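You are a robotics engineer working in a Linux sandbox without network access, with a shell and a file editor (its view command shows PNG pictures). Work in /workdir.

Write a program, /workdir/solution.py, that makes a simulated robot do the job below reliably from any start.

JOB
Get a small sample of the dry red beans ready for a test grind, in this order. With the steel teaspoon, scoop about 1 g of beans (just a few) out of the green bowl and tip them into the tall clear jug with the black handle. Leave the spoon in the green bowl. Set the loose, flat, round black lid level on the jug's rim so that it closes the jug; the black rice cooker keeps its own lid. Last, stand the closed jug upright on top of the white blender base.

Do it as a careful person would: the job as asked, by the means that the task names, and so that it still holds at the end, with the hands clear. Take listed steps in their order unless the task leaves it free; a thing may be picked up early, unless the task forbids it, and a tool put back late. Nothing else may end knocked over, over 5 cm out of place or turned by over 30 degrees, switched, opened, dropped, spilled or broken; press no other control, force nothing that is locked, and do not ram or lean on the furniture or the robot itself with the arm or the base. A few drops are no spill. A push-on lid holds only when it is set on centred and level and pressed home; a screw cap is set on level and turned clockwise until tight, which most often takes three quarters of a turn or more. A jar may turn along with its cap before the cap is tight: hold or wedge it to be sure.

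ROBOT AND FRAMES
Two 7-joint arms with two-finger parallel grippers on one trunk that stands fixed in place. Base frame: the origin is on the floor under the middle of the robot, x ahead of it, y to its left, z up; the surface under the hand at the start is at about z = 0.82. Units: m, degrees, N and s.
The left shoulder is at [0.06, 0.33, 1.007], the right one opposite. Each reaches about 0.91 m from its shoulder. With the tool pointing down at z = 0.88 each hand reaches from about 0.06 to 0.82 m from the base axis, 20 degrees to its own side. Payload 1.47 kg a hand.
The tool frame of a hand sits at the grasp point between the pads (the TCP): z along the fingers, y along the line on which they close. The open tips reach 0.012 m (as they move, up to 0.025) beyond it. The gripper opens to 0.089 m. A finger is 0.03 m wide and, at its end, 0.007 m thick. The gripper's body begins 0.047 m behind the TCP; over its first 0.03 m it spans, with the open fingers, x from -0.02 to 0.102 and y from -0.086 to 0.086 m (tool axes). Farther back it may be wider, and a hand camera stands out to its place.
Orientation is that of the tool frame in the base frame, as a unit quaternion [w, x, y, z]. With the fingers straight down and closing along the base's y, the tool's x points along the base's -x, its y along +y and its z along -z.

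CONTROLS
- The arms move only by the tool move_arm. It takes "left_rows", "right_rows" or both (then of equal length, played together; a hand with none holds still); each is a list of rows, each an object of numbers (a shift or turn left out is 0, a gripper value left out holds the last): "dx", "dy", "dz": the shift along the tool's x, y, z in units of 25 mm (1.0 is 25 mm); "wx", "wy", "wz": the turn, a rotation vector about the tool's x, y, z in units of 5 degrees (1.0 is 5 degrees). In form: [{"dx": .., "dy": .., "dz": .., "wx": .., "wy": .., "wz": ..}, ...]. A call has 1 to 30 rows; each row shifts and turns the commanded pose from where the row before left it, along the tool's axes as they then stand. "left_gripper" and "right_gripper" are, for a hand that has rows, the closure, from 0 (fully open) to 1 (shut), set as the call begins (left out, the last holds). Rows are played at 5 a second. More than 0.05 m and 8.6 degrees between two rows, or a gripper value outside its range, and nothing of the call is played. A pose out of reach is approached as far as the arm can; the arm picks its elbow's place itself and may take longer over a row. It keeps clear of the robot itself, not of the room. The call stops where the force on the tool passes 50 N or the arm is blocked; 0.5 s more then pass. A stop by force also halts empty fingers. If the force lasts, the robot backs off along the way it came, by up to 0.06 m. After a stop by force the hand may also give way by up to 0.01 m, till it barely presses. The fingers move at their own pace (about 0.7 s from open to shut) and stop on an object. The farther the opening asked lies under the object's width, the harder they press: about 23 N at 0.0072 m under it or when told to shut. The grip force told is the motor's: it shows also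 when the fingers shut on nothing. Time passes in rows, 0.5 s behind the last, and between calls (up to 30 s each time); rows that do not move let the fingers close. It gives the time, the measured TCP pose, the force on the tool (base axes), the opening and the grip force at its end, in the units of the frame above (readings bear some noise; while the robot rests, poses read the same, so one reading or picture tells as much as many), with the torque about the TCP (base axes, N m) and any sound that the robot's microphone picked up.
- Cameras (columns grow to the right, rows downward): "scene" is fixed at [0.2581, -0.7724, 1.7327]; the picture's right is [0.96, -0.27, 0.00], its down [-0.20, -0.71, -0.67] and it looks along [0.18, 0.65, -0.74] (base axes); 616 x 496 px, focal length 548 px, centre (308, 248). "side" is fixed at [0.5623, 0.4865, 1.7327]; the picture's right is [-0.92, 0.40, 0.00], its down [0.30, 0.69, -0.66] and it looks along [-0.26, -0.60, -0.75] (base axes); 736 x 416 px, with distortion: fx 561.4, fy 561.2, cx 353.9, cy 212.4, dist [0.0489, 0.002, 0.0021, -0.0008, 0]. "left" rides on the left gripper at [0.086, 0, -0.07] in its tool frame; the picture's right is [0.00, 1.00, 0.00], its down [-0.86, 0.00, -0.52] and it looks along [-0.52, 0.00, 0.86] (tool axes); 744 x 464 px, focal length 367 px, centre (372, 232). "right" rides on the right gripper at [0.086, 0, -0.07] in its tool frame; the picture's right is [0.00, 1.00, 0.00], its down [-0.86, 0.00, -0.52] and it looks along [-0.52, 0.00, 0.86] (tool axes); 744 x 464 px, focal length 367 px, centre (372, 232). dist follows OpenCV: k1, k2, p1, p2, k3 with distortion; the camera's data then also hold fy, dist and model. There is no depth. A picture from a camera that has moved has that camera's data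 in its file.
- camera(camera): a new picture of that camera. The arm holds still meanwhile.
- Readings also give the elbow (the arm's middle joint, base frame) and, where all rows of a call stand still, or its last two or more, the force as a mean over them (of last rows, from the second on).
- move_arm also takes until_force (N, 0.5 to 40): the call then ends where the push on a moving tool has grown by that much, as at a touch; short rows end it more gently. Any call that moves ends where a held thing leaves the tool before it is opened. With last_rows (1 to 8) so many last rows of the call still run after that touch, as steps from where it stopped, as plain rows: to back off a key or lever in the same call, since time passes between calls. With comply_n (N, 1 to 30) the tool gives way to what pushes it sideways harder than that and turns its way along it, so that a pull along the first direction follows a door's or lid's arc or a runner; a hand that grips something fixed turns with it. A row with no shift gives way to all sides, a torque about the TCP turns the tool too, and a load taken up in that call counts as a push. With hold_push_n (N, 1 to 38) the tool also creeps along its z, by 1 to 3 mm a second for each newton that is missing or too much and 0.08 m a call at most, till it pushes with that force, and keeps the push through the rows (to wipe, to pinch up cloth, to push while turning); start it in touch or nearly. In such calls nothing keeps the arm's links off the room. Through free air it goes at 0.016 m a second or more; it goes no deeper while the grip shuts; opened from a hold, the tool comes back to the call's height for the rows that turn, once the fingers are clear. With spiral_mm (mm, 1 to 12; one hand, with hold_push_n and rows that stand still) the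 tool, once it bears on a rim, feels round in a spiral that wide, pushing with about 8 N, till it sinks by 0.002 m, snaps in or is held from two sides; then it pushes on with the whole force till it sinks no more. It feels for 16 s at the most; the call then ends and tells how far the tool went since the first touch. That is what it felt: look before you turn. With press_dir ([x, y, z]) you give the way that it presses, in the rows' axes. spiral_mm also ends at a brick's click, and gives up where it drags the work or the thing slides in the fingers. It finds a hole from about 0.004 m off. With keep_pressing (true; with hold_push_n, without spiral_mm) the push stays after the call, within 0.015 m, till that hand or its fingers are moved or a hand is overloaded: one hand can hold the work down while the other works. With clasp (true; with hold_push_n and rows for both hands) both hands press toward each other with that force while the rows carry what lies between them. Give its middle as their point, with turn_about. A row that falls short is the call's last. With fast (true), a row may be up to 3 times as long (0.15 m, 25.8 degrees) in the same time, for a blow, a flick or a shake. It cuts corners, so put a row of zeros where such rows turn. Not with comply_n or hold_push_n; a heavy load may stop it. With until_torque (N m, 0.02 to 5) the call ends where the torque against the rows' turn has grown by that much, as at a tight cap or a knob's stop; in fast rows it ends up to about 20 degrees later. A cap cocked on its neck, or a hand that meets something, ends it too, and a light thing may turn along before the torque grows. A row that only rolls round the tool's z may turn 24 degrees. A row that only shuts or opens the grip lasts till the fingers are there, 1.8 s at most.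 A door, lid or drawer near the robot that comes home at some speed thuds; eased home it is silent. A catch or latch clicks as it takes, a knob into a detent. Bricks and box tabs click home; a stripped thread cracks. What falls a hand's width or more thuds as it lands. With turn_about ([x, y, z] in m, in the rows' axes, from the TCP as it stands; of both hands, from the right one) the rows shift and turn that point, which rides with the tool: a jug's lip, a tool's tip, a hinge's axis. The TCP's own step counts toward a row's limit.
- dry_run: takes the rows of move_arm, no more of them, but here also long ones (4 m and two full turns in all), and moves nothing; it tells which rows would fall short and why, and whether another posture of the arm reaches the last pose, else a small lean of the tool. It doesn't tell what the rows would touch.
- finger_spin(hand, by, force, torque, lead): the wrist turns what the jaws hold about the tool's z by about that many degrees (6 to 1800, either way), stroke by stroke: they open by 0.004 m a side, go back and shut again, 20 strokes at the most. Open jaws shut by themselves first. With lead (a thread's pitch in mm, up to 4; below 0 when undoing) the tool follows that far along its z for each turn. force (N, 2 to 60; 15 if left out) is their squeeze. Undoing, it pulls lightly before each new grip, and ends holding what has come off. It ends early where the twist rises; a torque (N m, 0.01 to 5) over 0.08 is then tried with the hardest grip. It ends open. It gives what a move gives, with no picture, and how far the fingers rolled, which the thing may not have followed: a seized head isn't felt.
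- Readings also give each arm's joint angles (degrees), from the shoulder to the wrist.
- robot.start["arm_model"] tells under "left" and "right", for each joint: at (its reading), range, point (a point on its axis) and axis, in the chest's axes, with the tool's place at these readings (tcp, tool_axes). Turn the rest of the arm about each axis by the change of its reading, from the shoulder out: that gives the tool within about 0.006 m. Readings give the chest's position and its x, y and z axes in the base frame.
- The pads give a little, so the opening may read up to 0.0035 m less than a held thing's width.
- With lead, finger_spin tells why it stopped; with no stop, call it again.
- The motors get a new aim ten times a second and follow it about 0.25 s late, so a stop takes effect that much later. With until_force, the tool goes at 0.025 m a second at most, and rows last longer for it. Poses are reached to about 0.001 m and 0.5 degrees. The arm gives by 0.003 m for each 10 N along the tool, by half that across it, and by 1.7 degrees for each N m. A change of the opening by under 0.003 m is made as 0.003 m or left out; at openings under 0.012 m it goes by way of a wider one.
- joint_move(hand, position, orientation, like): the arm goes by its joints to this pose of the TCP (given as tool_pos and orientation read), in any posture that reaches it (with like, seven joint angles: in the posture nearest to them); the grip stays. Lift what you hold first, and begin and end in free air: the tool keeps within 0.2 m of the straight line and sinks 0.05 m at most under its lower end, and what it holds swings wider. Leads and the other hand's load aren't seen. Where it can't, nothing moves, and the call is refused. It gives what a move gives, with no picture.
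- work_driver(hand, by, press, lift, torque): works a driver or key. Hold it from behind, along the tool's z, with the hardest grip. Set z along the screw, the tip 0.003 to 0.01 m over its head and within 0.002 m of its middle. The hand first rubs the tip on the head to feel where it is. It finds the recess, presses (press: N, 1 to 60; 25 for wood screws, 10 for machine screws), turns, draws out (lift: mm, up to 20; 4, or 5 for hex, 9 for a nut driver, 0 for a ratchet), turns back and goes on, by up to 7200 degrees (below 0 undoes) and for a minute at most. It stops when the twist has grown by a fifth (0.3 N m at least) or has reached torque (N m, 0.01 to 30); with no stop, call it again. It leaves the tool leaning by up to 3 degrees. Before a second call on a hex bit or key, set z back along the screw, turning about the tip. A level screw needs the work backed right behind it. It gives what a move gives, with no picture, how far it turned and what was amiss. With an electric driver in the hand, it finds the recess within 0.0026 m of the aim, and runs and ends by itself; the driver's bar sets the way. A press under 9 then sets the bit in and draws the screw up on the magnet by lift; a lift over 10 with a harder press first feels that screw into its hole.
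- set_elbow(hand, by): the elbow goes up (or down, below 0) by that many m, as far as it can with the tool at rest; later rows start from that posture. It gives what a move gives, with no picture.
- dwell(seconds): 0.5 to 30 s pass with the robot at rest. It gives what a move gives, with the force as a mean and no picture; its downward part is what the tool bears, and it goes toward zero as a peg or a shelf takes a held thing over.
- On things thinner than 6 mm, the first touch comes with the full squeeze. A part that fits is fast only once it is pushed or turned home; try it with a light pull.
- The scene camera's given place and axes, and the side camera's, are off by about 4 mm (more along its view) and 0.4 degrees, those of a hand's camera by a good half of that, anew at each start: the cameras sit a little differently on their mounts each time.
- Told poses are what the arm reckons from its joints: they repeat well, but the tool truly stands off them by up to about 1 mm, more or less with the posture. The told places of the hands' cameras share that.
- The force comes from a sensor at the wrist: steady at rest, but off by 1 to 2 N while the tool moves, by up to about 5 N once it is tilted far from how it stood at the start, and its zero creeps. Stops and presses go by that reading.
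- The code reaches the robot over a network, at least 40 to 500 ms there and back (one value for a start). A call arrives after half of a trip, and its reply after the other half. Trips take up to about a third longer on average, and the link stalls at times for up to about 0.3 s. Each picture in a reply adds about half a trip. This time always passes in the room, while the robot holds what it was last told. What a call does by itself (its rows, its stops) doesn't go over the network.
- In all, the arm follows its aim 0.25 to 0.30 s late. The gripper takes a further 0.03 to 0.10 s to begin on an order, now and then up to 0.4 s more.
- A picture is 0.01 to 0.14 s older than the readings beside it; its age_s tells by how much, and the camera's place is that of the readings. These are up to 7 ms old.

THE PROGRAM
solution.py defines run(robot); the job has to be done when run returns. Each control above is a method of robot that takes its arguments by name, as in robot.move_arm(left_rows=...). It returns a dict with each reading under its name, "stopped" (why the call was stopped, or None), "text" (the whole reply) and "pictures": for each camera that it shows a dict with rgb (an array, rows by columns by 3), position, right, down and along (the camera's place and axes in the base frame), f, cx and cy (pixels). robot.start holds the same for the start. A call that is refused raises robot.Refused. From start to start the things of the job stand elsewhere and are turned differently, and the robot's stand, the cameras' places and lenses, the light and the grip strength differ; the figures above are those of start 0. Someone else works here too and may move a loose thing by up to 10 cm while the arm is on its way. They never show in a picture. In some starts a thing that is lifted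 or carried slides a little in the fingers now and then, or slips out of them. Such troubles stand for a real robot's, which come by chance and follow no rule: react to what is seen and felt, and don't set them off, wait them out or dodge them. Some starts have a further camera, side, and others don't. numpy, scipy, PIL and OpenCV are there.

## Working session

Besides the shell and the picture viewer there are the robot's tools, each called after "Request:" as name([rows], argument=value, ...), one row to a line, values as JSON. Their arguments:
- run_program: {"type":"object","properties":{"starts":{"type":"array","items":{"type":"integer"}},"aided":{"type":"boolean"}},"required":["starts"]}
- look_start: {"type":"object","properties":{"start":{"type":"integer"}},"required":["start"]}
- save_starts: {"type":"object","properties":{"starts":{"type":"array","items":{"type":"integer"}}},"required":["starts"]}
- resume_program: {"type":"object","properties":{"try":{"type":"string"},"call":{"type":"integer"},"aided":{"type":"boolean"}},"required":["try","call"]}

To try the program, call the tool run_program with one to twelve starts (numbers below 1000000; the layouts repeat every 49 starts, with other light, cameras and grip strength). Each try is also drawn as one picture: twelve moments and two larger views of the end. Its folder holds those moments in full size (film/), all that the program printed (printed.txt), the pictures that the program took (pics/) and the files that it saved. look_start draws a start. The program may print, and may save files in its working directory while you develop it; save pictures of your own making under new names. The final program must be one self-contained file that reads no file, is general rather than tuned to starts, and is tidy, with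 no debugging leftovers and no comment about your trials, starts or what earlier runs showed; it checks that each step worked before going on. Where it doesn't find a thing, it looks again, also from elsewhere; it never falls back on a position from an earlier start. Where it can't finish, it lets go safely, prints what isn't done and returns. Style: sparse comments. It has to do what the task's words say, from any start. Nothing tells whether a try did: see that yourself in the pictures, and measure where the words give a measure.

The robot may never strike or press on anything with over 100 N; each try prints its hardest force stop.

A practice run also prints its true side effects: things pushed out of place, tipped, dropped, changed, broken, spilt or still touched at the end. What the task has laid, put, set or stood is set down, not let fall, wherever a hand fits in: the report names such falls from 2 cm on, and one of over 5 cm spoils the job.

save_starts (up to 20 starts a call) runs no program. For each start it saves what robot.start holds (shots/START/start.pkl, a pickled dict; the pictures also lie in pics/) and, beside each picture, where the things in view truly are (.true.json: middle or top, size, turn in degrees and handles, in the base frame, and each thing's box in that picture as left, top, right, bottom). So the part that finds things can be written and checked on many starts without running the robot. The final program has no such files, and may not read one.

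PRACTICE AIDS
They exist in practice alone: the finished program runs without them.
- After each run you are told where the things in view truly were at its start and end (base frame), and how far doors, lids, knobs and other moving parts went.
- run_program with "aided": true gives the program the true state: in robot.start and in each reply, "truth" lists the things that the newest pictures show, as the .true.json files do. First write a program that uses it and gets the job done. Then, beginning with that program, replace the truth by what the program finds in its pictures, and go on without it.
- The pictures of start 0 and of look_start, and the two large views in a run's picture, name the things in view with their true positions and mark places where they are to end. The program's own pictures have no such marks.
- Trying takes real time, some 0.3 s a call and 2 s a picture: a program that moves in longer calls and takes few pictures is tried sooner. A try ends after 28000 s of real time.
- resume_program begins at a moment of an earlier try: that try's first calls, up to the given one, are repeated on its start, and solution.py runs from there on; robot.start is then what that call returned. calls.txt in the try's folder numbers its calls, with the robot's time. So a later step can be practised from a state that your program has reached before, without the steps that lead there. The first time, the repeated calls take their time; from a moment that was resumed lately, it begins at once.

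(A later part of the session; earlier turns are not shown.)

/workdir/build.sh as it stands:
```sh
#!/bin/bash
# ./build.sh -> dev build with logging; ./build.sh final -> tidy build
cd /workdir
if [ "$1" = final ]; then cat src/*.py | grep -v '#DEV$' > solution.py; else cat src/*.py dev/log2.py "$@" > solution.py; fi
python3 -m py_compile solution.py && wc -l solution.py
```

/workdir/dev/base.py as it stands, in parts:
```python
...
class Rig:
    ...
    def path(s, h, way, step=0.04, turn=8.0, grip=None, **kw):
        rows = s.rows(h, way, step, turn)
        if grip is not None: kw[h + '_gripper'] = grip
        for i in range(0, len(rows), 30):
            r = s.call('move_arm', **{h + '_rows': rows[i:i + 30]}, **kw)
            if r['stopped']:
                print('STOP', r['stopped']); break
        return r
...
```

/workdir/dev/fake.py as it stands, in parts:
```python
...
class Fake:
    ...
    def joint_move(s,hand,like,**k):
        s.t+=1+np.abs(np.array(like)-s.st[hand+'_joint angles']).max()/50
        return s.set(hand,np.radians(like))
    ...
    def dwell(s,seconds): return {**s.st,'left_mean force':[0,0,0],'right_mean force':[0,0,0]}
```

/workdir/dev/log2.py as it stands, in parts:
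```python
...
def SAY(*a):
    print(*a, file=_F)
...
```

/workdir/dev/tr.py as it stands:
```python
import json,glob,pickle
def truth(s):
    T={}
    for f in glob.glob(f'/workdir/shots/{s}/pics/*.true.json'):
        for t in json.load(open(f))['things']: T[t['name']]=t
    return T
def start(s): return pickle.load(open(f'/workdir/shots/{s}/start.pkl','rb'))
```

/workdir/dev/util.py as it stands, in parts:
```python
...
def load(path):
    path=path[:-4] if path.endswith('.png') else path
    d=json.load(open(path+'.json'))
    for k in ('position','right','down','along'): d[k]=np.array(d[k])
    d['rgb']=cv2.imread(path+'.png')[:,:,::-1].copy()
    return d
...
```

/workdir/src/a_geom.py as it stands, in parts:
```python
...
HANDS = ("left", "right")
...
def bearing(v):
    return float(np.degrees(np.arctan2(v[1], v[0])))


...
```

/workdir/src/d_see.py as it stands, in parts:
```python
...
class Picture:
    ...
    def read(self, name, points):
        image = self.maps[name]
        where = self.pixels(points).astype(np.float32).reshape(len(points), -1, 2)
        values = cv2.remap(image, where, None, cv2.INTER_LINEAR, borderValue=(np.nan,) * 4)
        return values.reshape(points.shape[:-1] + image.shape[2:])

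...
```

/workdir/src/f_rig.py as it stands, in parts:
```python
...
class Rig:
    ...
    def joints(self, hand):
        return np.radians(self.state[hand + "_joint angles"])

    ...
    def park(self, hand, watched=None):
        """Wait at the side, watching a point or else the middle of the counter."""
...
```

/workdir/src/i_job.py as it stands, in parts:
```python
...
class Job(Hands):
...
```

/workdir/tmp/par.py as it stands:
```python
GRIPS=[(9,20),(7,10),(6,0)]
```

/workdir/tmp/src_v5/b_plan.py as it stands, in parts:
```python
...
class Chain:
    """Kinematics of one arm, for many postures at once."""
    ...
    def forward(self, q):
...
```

```bash
cd /workdir && cat > tmp/t40.py <<'EOF'
import re,glob,numpy as np
out={'l':[],'r':[]}
for f in sorted(glob.glob('/workdir/runs/02[58]*/log.txt')):
    last={}
    for l in open(f):
        m=re.match(r'  \[(\d+)\] [\d.]+ (\w+) ([lr]) .*p=(\[[^]]*\]).* q=(\[[^]]*\])',l)
        if m:
            q=eval(m[5]); p=eval(m[4])
            if m[2]=='joint' and m[3] in last and 'stopped' not in l and p[2]>1.08 and last[m[3]][1][2]>1.08: out[m[3]].append((last[m[3]][0],q))
            last[m[3]]=q,p
print({k:len(v) for k,v in out.items()})
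rng=np.random.default_rng(0)
sel={k:[v[i] for i in rng.permutation(len(v))[:30]] for k,v in out.items()}
sel['r']=[([-57,-24,38,114,21,72,155],[51,3,-5,92,-11,73,-132]),([76,35,-93,111,25,90,82],[65,4,-86,99,1,106,24])][:1]+sel['r']
open('/workdir/tmp/par.py','w').write(f'PAIRS={sel}\n')
EOF
python3 tmp/t40.py; cat > dev/e14.py <<'EOF'
def run(robot):
    job = Job(robot)
    for h in HANDS: job.park(h)
    hand = 'right' if job.counter.wall > 0.96 and _T == {} and SIDE(robot) else 'left'
    def jm(q):
        tcp, rot = job.chains[hand].forward(np.radians(q)[None])[:2]
        x, y, z, w = Rotation.from_matrix(rot[0]).as_quat().tolist()
        t0 = robot.dwell(seconds=0.5)['time']; a = np.degrees(job.joints(hand))
        try: r = job.state = robot.joint_move(hand=hand, position=tcp[0].tolist(), orientation=[w,x,y,z], like=list(q))
        except robot.Refused as e: SAY('JM refused', a.round().astype(int).tolist(), q, str(e)[:50]); return
        b = np.degrees(job.joints(hand))
        SAY('JM', round(r['time']-t0,2), round(np.abs(b-a).max()), round(np.abs(b-q).max()), a.round().astype(int).tolist(), b.round().astype(int).tolist(), r['stopped'])
        return r
    first = True
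    for a, b in PAIRS[hand[0]]:
        jm(a); r = jm(b)
        if first and r: SAY(r['text'][:400]); first = False
def SIDE(robot):
    import os
    return 'start29' in os.getcwd() or os.path.exists('right')
EOF
python3 - <<'EOF'
import pickle
W=pickle.load(open('/workdir/tmp/world.pkl','rb')); print(sorted([(round(v[0],2),k) for k,v in W.items()])[-6:])
EOF
sed -i "s/hand = 'right' if job.counter.wall > 0.96 and _T == {} and SIDE(robot) else 'left'/hand = 'right'/" dev/e14.py; ./build.sh tmp/par.py dev/e14.py
```

```text
{'l': 169, 'r': 168}
[(np.float64(0.9), 28), (np.float64(0.9), 29), (np.float64(0.9), 36), (np.float64(0.9), 42), (np.float64(0.91), 31), (np.float64(0.99), 20)]
2000 solution.py
```

Request:
run_program(starts=[29], aided=true)

```text
start 29: the program ran to its end; ended at 306 s after 126 calls; force stops 0; side effects: none; picture: runs/029_start29/film.png
truly, at the start (base frame, m): teaspoon middle [0.296, 0.207, 0.827], turned -140.0 degrees; plastic bowl middle [0.508, -0.06, 0.85], turned 180.0 degrees; blender jug middle [0.554, 0.147, 0.923], turned 1.0 degrees; blender lid middle [0.416, -0.324, 0.839], turned 132.0 degrees; blender middle [0.802, 0.01, 0.895], turned 34.0 degrees; plastic mug middle [0.466, 0.296, 0.868], turned 20.0 degrees
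truly, at the end (base frame, m): teaspoon middle [0.296, 0.207, 0.827], turned -140.0 degrees; plastic bowl middle [0.508, -0.06, 0.85], turned 180.0 degrees; blender jug middle [0.554, 0.147, 0.923], turned 1.0 degrees; blender lid middle [0.416, -0.324, 0.839], turned 132.0 degrees; blender middle [0.802, 0.01, 0.895], turned 34.0 degrees; plastic mug middle [0.466, 0.556, 0.868], turned 20.0 degrees; plastic mug middle [0.466, 0.296, 0.868], turned 20.0 degrees
truly, parts that move: blender drive turns from 0 (shut) to 180 (open) degrees: -0 at the start, -0 to -0 on the way, -0 at the end; rice cooker heat dial turns from 210 (shut) to 0 (open) degrees: 210 at the start, 210 to 210 on the way, 210 at the end; blender speed dial turns from 0 (shut) to 120 (open) degrees: 0 at the start, 0 to 0 on the way, 0 at the end; left food cupboard door turns from 0 (shut) to 108 (open) degrees: 0 at the start, 0 to 0 on the way, 0 at the end; right food cupboard door turns from 0 (shut) to 108 (open) degrees: 0 at the start, 0 to 0 on the way, 0 at the end
```

```bash
cd /workdir; grep -v "^JM" runs/029_start29/log.txt | tail -n +3 | cut -c1-200 | head -8; grep "^JM" runs/029_start29/log.txt | sed -e 's/, /,/g' -e 's/ None//' -e 's/JM //' | awk '{ if ($1=="refused") print; else printf "%s ex=%.1f\n", $0, $1-$2/50 }' | sort -t= -k2 -n | awk 'NR%3==0 || NR>42'
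```

```text
time: 21.8
left_tool_pos: [0.2702, 0.4796, 1.2195]
left_orientation: [0.091, 0.512, 0.852, -0.053]
left_contact_force: [-0.2, 0.2, -0.3]
left_ft_torque: [-0.03, -0.04, 0.0]
left_gripper_width: 0.0888
left_grasp_force: 0.2
left_joint angles: [-45.4, -31.5, -1.3, 103.3, 11.7, 111.4, 75.5]
2.9 104 4 [-19,-38,47,126,40,61,-32] [70,18,-57,79,0,108,-48] ex=0.8
3.8 148 0 [-40,-27,76,105,7,71,66] [38,-19,-2,116,-27,89,-81] ex=0.8
4.8 198 4 [-49,-31,0,103,12,112,74] [16,-10,6,89,17,112,-124] ex=0.8
5.0 208 2 [30,11,10,79,-2,90,-140] [44,15,20,84,-24,73,68] ex=0.8
5.4 231 4 [-62,-26,-6,100,44,115,86] [42,-7,-7,84,-16,81,-144] ex=0.8
6.3 275 2 [10,-4,15,104,-20,68,-119] [31,4,4,70,1,104,156] ex=0.8
7.1 315 4 [31,4,4,70,1,104,156] [45,3,6,71,-1,103,-159] ex=0.8
1.8 45 2 [84,-23,-32,91,-46,85,-137] [46,22,1,67,-12,80,-132] ex=0.9
2.0 56 1 [38,-19,-2,116,-27,89,-81] [11,-5,-9,108,29,78,-93] ex=0.9
2.5 79 2 [-46,-31,-1,103,12,112,75] [-58,-24,39,114,22,72,154] ex=0.9
2.9 101 0 [98,-60,-38,130,-46,96,-113] [-3,33,20,55,11,117,-131] ex=0.9
3.7 140 2 [-110,-41,128,54,62,83,-77] [30,8,6,86,11,99,37] ex=0.9
3.9 150 3 [6,7,30,90,6,91,37] [98,-60,-38,130,-46,96,-113] ex=0.9
1.4 22 3 [79,-51,-53,127,-56,67,43] [61,-43,-43,130,-37,61,21] ex=1.0
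2.0 51 4 [-45,-31,-2,103,12,112,75] [6,7,30,90,6,91,37] ex=1.0
2.3 66 0 [30,8,6,86,11,99,37] [79,-51,-53,127,-56,67,43] ex=1.0
2.3 67 2 [-3,33,20,55,11,117,-131] [31,8,-4,86,-22,99,-64] ex=1.0
3.1 104 4 [-45,-20,50,109,4,93,-90] [59,12,-33,93,42,66,-75] ex=1.0
3.1 106 0 [67,46,16,29,-20,116,146] [32,0,5,96,21,112,40] ex=1.0
3.1 107 2 [-46,-31,-1,103,12,112,75] [-19,-38,47,126,40,61,-32] ex=1.0
4.3 164 5 [-61,-34,36,116,19,93,152] [-12,-6,33,95,22,92,-12] ex=1.0
1.8 37 1 [44,12,0,88,35,82,1] [7,-24,27,101,15,91,-14] ex=1.1
2.1 52 0 [61,-43,-43,130,-37,61,21] [34,9,2,82,12,105,37] ex=1.1
3.2 106 1 [58,20,-1,66,-14,67,4] [-49,-31,0,103,12,112,74] ex=1.1
2.3 33 1 [-14,-12,31,98,-20,112,54] [-45,-31,-2,103,12,112,75] ex=1.6
2.5 44 1 [46,22,1,67,-12,80,-132] [39,11,44,88,-23,82,-94] ex=1.6
4.1 124 0 [33,5,-43,92,-4,104,-60] [-66,-24,2,94,31,127,65] ex=1.6
6.4 241 15 [-46,-38,36,99,14,114,109] [27,0,22,74,-2,104,-132] ex=1.6
2.4 34 1 [-110,-41,128,54,63,83,-77] [-111,-40,111,83,96,91,-99] ex=1.7
3.0 65 0 [-45,-31,-2,103,12,112,75] [20,-45,-32,103,-11,112,109] ex=1.7
3.2 74 3 [39,11,44,88,-23,82,-94] [75,-57,-30,134,-41,101,-84] ex=1.7
5.6 195 4 [-111,-40,111,83,96,91,-99] [84,-23,-32,91,-46,85,-137] ex=1.7
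2.0 10 2 [44,15,20,84,-24,73,68] [34,8,14,75,-14,81,66] ex=1.8
2.5 37 0 [70,18,-57,79,0,108,-48] [33,5,-43,92,-4,104,-60] ex=1.8
```

```bash
cd /workdir && grep "^JM" runs/029_start29/log.txt | head -3; grep -c refused runs/029_start29/log.txt; grep -h "stopped" runs/028_start26/log.txt | head -2 | cut -c1-50; python3 - <<'EOF'
exec(open('/workdir/dev/lib.py').read())
s=start(26); ch=Chain(s['arm_model']['right'],np.array(s['chest position']))
a=np.array([-57,-24,38,114,21,72,155.]); m=np.array([-37,-2,46,87,6,96,96.])
for f in (1,1.5,2,2.5,3,4,5):
    q=a+f*(m-a); p,r=ch.forward(np.radians(q)[None])[:2]; print(f,q,p[0],r[0][:,2],round(bearing(r[0][:,0])))
EOF
```

```text
JM 2.5 79 2 [-46, -31, -1, 103, 12, 112, 75] [-58, -24, 39, 114, 22, 72, 154] None
JM 6.5 286 4 [-58, -24, 39, 114, 22, 72, 154] [47, 3, -1, 92, -11, 73, -132] None
JM 3.4 126 0 [47, 3, -1, 92, -11, 73, -132] [-44, -32, 20, 93, 10, 112, -6] None
0
  [18] 40.4 move_ l n=11 {'until_force': 3} p=[0.3
  [34] 67.0 move_ l n=20 {'until_force': 2} p=[0.3
1 [-37.  -2.  46.  87.   6.  96.  96.] [ 0.4998 -0.2298  1.1564] [-0.0406  0.0735 -0.9965] -87
1.5 [-27.    9.   50.   73.5  -1.5 108.   66.5] [ 0.4842 -0.1826  1.1763] [-0.1538  0.0377 -0.9874] -44
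2 [-17.  20.  54.  60.  -9. 120.  37.] [ 0.4703 -0.154   1.1886] [-0.2529 -0.0105 -0.9674] -4
2.5 [ -7.   31.   58.   46.5 -16.5 132.    7.5] [ 0.4606 -0.1383  1.1872] [-0.3582 -0.0644 -0.9314] 35
3 [  3.  42.  62.  33. -24. 144. -22.] [ 0.4526 -0.1296  1.169 ] [-0.4833 -0.1292 -0.8659] 73
4 [ 23.  64.  70.   6. -39. 168. -81.] [ 0.4181 -0.1208  1.0925] [-0.7651 -0.3137 -0.5624] 126
5 [  43.   86.   78.  -21.  -54.  192. -140.] [ 0.3436 -0.1214  1.0209] [-0.8857 -0.4618  0.0483] 107
```

View /workdir/runs/028_start26/film/07_276s.png

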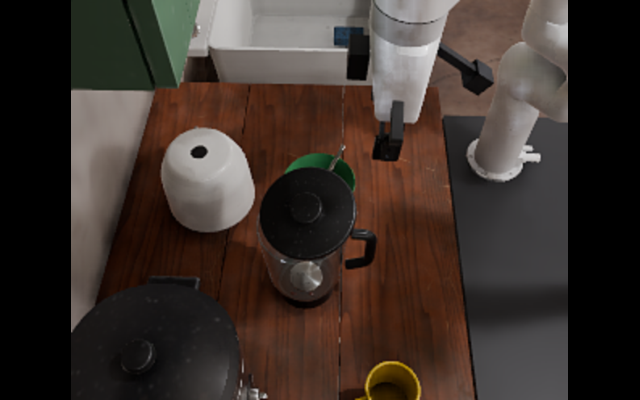

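```bash
cd /workdir && python3 - <<'EOF'
import re,glob,pickle,numpy as np
for f in sorted(glob.glob('runs/0[12][0-9]_*/log.txt')):
    L=open(f).read().split('\n')
    for i,l in enumerate(L):
        if 'held thing left' in l and l.startswith('  ['):
            m=re.match(r'  \[(\d+)\] ([\d.]+) .*?p=(\[[^]]*\])',l); n=int(m[1])
            g=[x for x in L[:i] if "_gripper': 1.0" in x]
            if not g: continue
            g=re.match(r'  \[(\d+)\] ([\d.]+) .*?p=(\[[^]]*\]).* w=([\d.]+)',g[-1])
            w=float(g[4]); name='teaspoon' if w<0.012 else 'blender lid' if w>0.04 else 'blender jug'
            try:
                P=pickle.load(open(f.replace('log.txt','pics.pkl'),'rb')); t=[p[8][name] for p in P if p[0]>n and name in p[8]][:1]
                t=t and (t[0]['centre'],t[0].get('tilt'))
            except Exception as e: t=None
            print(f[5:16],n,name,'gripped',g[3],'lost',m[3],'landed',t)
EOF
awk '/^  \[25\]/{f=1} /^  \[48\]/{f=0} f' runs/028_start23/log.txt | grep -v camera | sed -e 's/ F=.* q=/ q=/' | cut -c1-170 | head -24
```

```text
012_start8/ 15 teaspoon gripped [0.24, 0.1191, 0.8489] lost [0.2402, 0.1193, 0.8792] landed None
017_start3/ 39 teaspoon gripped [0.2569, 0.1053, 0.8482] lost [0.2578, 0.1063, 0.9408] landed ([0.263, 0.11, 0.827], 5)
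017_start3/ 62 teaspoon gripped [0.2669, 0.1109, 0.848] lost [0.2669, 0.1104, 0.9458] landed ([0.278, 0.109, 0.827], 18)
017_start4/ 350 teaspoon gripped [0.499, -0.2493, 0.8496] lost [0.4395, 0.1262, 1.0836] landed ([0.429, 0.133, 0.888], 142)
017_start8/ 306 blender lid gripped [0.4137, -0.332, 0.8684] lost [0.4134, -0.3313, 0.8885] landed ([0.412, -0.332, 0.839], 0)
017_start8/ 326 blender lid gripped [0.4154, -0.3318, 0.8689] lost [0.416, -0.3316, 0.9842] landed ([0.412, -0.329, 0.839], 0)
019_start4/ 224 teaspoon gripped [0.3113, 0.1545, 0.8493] lost [0.311, 0.1731, 0.9784] landed ([0.301, 0.201, 0.827], 0)
019_start4/ 465 teaspoon gripped [0.2727, 0.1046, 0.8494] lost [0.2563, 0.1136, 0.989] landed ([0.144, 0.14, 0.784], 136)
019_start9/ 26 teaspoon gripped [0.2354, 0.2033, 0.8492] lost [0.2301, 0.1864, 1.0073] landed ([0.224, 0.133, 0.827], 18)
020_start7/ 24 teaspoon gripped [0.3832, 0.2498, 0.8475] lost [0.3827, 0.249, 1.0899] landed ([0.384, 0.194, 0.827], 13)
020_start7/ 217 blender lid gripped [0.5086, -0.2198, 0.872] lost [0.5081, -0.2195, 0.8918] landed ([0.506, -0.221, 0.839], 0)
020_start7/ 398 blender jug gripped [0.301, 0.0009, 0.9557] lost [0.5817, 0.0204, 1.1221] landed ([0.412, -0.126, 0.884], 75)
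020_start8/ 476 blender lid gripped [0.4135, -0.3317, 0.8683] lost [0.4156, -0.3316, 0.8892] landed ([0.414, -0.331, 0.839], 0)
025_start10 162 blender lid gripped [0.4612, -0.221, 0.8685] lost [0.4611, -0.2207, 0.9851] landed ([0.459, -0.221, 0.839], 0)
025_start2/ 236 teaspoon gripped [0.3396, -0.295, 0.8494] lost [0.3265, -0.2819, 1.0459] landed ([0.154, -0.227, 0.794], 50)
025_start7/ 24 teaspoon gripped [0.3833, 0.2497, 0.8474] lost [0.3839, 0.2512, 1.0355] landed ([0.427, 0.189, 0.827], 13)
028_start22 173 blender lid gripped [0.4017, -0.2618, 0.8717] lost [0.4016, -0.2617, 0.9071] landed ([0.4, -0.261, 0.839], 0)
028_start23 428 blender lid gripped [0.4313, -0.2489, 0.8719] lost [0.4316, -0.2492, 0.893] landed ([0.43, -0.249, 0.839], 0)
028_start26 145 blender lid gripped [0.4999, -0.3974, 0.8713] lost [0.4683, 0.0279, 1.1233] landed ([0.462, 0.017, 1.041], 14)
  [25] 54.0 move_ l n=1 {'left_gripper': 1.0} p=[0.2771, 0.1484, 0.8492] z=[-0.0, 0.43, -0.91] w=0.0068/27.6 q=[1, -15, 50, 148, -6, 61, 142]  
  [27] 55.7 move_ l n=4  p=[0.276, 0.1494, 0.8632] z=[-0.01, 0.42, -0.91] w=0.0068/27.2 q=[2, -18, 49, 147, -4, 64, 140]  
  [28] 58.4 move_ l n=10  p=[0.2761, 0.1316, 1.0895] z=[-0.0, 0.42, -0.91] w=0.0068/27.7 q=[4, -28, 40, 117, -2, 101, 128]  
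   slip [0.0, -3.5, 3.0] 0.67
   held spoon f=1.00 s=1.00 shift=[-0.5, 0.5, 0.4] turn=[-0.1, 0.1, 0.0] at=[0.2752, 0.1406, 1.0608] ypr=[90.9, -3.2, 2.8] true=[0.275, 0.14, 1.067] 91.0 tilt=5 z=[1.058,
   best scoop and tip the beans (-30, (-30, 35, 85)) 0.65
   refused [ 70.   1. -12.  92.  15. 108.  31.]
  [30] 62.7 move_ l n=12  p=[0.2515, 0.0501, 1.1169] z=[-0.21, 0.17, -0.96] w=0.0068/27.3 q=[16, -15, 30, 104, 9, 105, 75]  
  [31] 64.7 joint l n=0  p=[0.2779, 0.0135, 1.1122] z=[-0.36, 0.15, -0.92] w=0.0068/27.6 q=[39, 0, 10, 92, 10, 109, 50] like_err=9  
  [32] 66.1 joint l n=0  p=[0.215, -0.0347, 1.1114] z=[-0.38, 0.16, -0.91] w=0.0068/28.0 q=[43, 1, 15, 92, 14, 107, 31] like_err=27  
  [33] 67.8 joint l n=0  p=[0.2153, -0.0344, 1.1113] z=[-0.38, 0.16, -0.91] w=0.0068/27.3 q=[43, 1, 15, 92, 14, 107, 31] like_err=27  
  [34] 69.3 joint l n=0  p=[0.2153, -0.0344, 1.1113] z=[-0.38, 0.16, -0.91] w=0.0068/27.5 q=[43, 1, 15, 92, 14, 107, 31] like_err=27  
  [35] 70.9 joint l n=0  p=[0.2153, -0.0344, 1.1113] z=[-0.38, 0.16, -0.91] w=0.0068/27.3 q=[43, 1, 15, 92, 14, 107, 31] like_err=27  
  [36] 72.6 joint l n=0  p=[0.2153, -0.0344, 1.1113] z=[-0.38, 0.16, -0.91] w=0.0068/27.7 q=[43, 1, 15, 92, 14, 107, 31] like_err=27  
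  [37] 74.2 joint l n=0  p=[0.2153, -0.0344, 1.1113] z=[-0.38, 0.16, -0.91] w=0.0068/27.3 q=[43, 1, 15, 92, 14, 107, 31] like_err=27  
  [38] 75.8 joint l n=0  p=[0.2153, -0.0344, 1.1113] z=[-0.38, 0.16, -0.91] w=0.0068/27.9 q=[43, 1, 15, 92, 14, 107, 31] like_err=27  
TROUBLE the left arm did not take the posture asked
STEP tipping the beans into the jug 1
  [39] 77.0 dwell l n=0 {'seconds': 0.6} p=[0.2153, -0.0344, 1.1113] z=[-0.38, 0.16, -0.91] w=0.0068/27.3 q=[43, 1, 15, 92, 14, 107, 31]  
   best scoop and tip the beans (-30, (-30, 35, 85)) 0.65
  [40] 79.0 joint l n=0  p=[0.2153, -0.0344, 1.1113] z=[-0.38, 0.16, -0.91] w=0.0068/27.3 q=[43, 1, 15, 92, 14, 107, 31] like_err=27  
  [41] 80.6 joint l n=0  p=[0.2153, -0.0344, 1.1113] z=[-0.38, 0.16, -0.91] w=0.0068/27.2 q=[43, 1, 15, 92, 14, 107, 31] like_err=27  
  [42] 82.2 joint l n=0  p=[0.2153, -0.0344, 1.1113] z=[-0.38, 0.16, -0.91] w=0.0068/27.6 q=[43, 1, 15, 92, 14, 107, 31] like_err=27  
  [43] 83.8 joint l n=0  p=[0.2153, -0.0344, 1.1113] z=[-0.38, 0.16, -0.91] w=0.0068/28.0 q=[43, 1, 15, 92, 14, 107, 31] like_err=27  
```

```bash
cd /workdir && for s in 18 21; do awk '/STEP standing/{f=1} /TROUBLE/{if(f)exit} f' runs/028_start$s/log.txt | grep -v -E "camera|dwell|note (lid|bowl|red|blue|yellow)" | sed -e 's/ T=.*//' -e 's/ z=\[[^]]*\]//' -e 's/ z=\[[^]]*\]//' | cut -c1-190 | tail -n 27 | grep -v " n=1  p"; done
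```

```text
  [151] 282.1 move_ l n=11  p=[0.4157, 0.2025, 1.16] w=0.0187/27.8 F=[2.8, 1.7, -11.4]
   held closed jug f=0.80 s=0.65 shift=[1.0, 4.3, -1.6] turn=[0.9, -0.6, -1.0] at=[0.5227, 0.189, 1.0094] ypr=[177.2, -0.5, 0.8] true=[0.498, 0.197, 1.113] -179.0 tilt=2
  [156] 292.5 move_ l n=28  p=[0.6989, -0.1051, 1.1614] w=0.0187/27.8 F=[2.2, 2.0, -11.1]
   best look closer ('right', -150, 0.44) 0.44
  [157] 295.7 move_ r n=7  p=[0.5201, -0.2845, 1.2766] w=0.0883/0.1 F=[1.0, -0.3, 0.7]
   note base [0.8089, -0.1161] 0 f=0.80 s=0.83 doubt=5.9 moved=3.3 err=[-0.1, -1.1]
   held closed jug f=0.75 s=0.65 shift=[0.5, -1.6, -1.0] turn=[-0.6, -0.4, 0.2] at=[0.8073, -0.1142, 1.0106] ypr=[178.3, -0.3, -0.5] true=[0.782, -0.109, 1.115] -178.0 tilt=2
  [161] 298.9 move_ l n=2 {'until_force': 4} p=[0.7004, -0.1041, 1.1509] w=0.0187/27.8 F=[1.9, 1.7, -10.9]
   held closed jug f=0.75 s=0.65 shift=[-0.2, 1.8, -0.1] turn=[0.6, -0.1, -0.3] at=[0.8083, -0.1168, 0.9999] ypr=[177.9, -0.3, 0.4] true=[0.783, -0.108, 1.104] -179.0 tilt=2
  [164] 301.9 move_ l n=2 {'until_force': 4} p=[0.7007, -0.1036, 1.1345] w=0.0187/28.3 F=[2.2, 1.8, -11.3]
  [166] 306.2 move_ l n=20 {'until_force': 2} p=[0.7006, -0.1033, 1.1197] w=0.0187/27.6 F=[1.6, 2.1, -9.4]
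  [184] 330.5 move_ l n=1 {'left_gripper': 0.595505617977528} p=[0.6972, -0.1009, 1.1151] w=0.036/0.0 F=[1.94, 1.64, -2.64]
   push 0.1
  [186] 333.8 move_ l n=5  p=[0.6896, -0.0536, 1.1208] w=0.036/0.0 F=[1.9, 1.7, -3.6]
   note closed jug [0.8095, -0.099] -177 f=0.89 s=0.56 doubt=2.9 moved=15.3 err=[0.6, 2.7],0.4
  [189] 338.4 joint l n=0  p=[0.5458, 0.152, 1.1892] w=0.036/0.0 F=[1.7, 0.9, -2.4]
  [190] 341.2 joint l n=0  p=[0.2699, 0.4802, 1.2202] w=0.036/0.1 F=[0.8, -0.2, -0.4]
  [191] 342.7 move_ l n=1 {'left_gripper': 0.0} p=[0.2703, 0.48, 1.22] w=0.0888/0.1 F=[0.32, 0.17, -0.54]
  [139] 237.5 move_ r n=3  p=[0.3066, -0.4928, 1.2718] w=0.0888/0.0 F=[-3.0, 0.2, -1.2]
   best carry the jug to the base (0.19, 0) 0.7
  [142] 241.5 move_ l n=11  p=[0.4067, 0.1395, 1.1594] w=0.0195/23.0 F=[-0.2, 0.0, -8.6]
   held closed jug f=0.73 s=0.50 shift=[-0.5, 0.8, 0.7] turn=[0.6, 0.3, 0.4] at=[0.5151, 0.1269, 1.0111] ypr=[177.5, 0.6, 0.6] true=[0.489, 0.131, 1.113] 180.0 tilt=1
  [147] 250.0 move_ l n=22  p=[0.638, -0.0842, 1.1601] w=0.0195/23.0 F=[0.0, -0.2, -8.7]
   best look closer ('right', -150, 0.44) 0.44
  [148] 252.9 move_ r n=6  p=[0.4603, -0.2609, 1.2768] w=0.0888/0.1 F=[-2.3, 0.2, -0.7]
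   note base [0.7489, -0.0938] 0 f=0.88 s=0.78 doubt=5.8 moved=3.1 err=[1.9, 1.2]
   held closed jug f=0.80 s=0.65 shift=[2.4, 4.4, -1.7] turn=[1.2, -1.0, -0.7] at=[0.7416, -0.1008, 1.0091] ypr=[176.4, -1.1, 1.3] true=[0.719, -0.092, 1.113] 180.0 tilt=2
  [152] 255.7 move_ l n=2 {'until_force': 4} p=[0.6416, -0.0809, 1.1487] w=0.0195/22.8 F=[-0.3, -0.1, -8.8]
   held closed jug f=0.79 s=0.65 shift=[0.3, -0.1, 0.8] turn=[0.1, -0.0, -0.1] at=[0.7492, -0.094, 1.0004] ypr=[176.9, 0.2, 0.0] true=[0.724, -0.087, 1.104] -180.0 tilt=2
  [155] 258.0 move_ l n=2 {'until_force': 4} p=[0.6417, -0.0802, 1.135] w=0.0195/23.1 F=[-0.2, 0.0, -8.7]
  [157] 262.0 move_ l n=20 {'until_force': 2} p=[0.6415, -0.0804, 1.1195] w=0.0195/23.0 F=[-0.3, 0.2, -6.8]
  [173] 282.2 move_ l n=1 {'left_gripper': 0.595505617977528} p=[0.6373, -0.0781, 1.1145] w=0.0356/0.1 F=[-0.2, -0.09, -0.67]
   push 0.1
  [175] 285.3 move_ l n=5  p=[0.6337, -0.0304, 1.1218] w=0.0356/0.0 F=[-0.3, -0.2, -0.2]
   note closed jug [0.7495, -0.0801] -178 f=0.85 s=0.55 doubt=2.9 moved=13.0 err=[-1.5, 2.0],-0.4
  [178] 290.8 joint l n=0  p=[0.2699, 0.48, 1.2198] w=0.0356/0.0 F=[-0.7, 0.4, 0.4]
  [179] 292.1 move_ l n=1 {'left_gripper': 0.0} p=[0.2701, 0.48, 1.2199] w=0.0884/0.1 F=[-0.47, 0.38, 0.38]
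```

```bash
cd /workdir; wc -l src/*.py; cat build.sh; ls runs 2>/dev/null | tail -5; ls
```

```text
  137 src/a_geom.py
  241 src/b_plan.py
  310 src/d_see.py
  196 src/e_find.py
  200 src/f_rig.py
   90 src/g_ways.py
  260 src/h_hands.py
  501 src/i_job.py
 1935 total
#!/bin/bash
# ./build.sh -> dev build with logging; ./build.sh final -> tidy build
cd /workdir
if [ "$1" = final ]; then cat src/*.py | grep -v '#DEV$' > solution.py; else cat src/*.py dev/log2.py "$@" > solution.py; fi
python3 -m py_compile solution.py && wc -l solution.py
028_start25
028_start26
028_start27
028_start29
029_start29
__pycache__
build.sh
dev
pics
runs
shots
solution.py
src
start0
tmp
```

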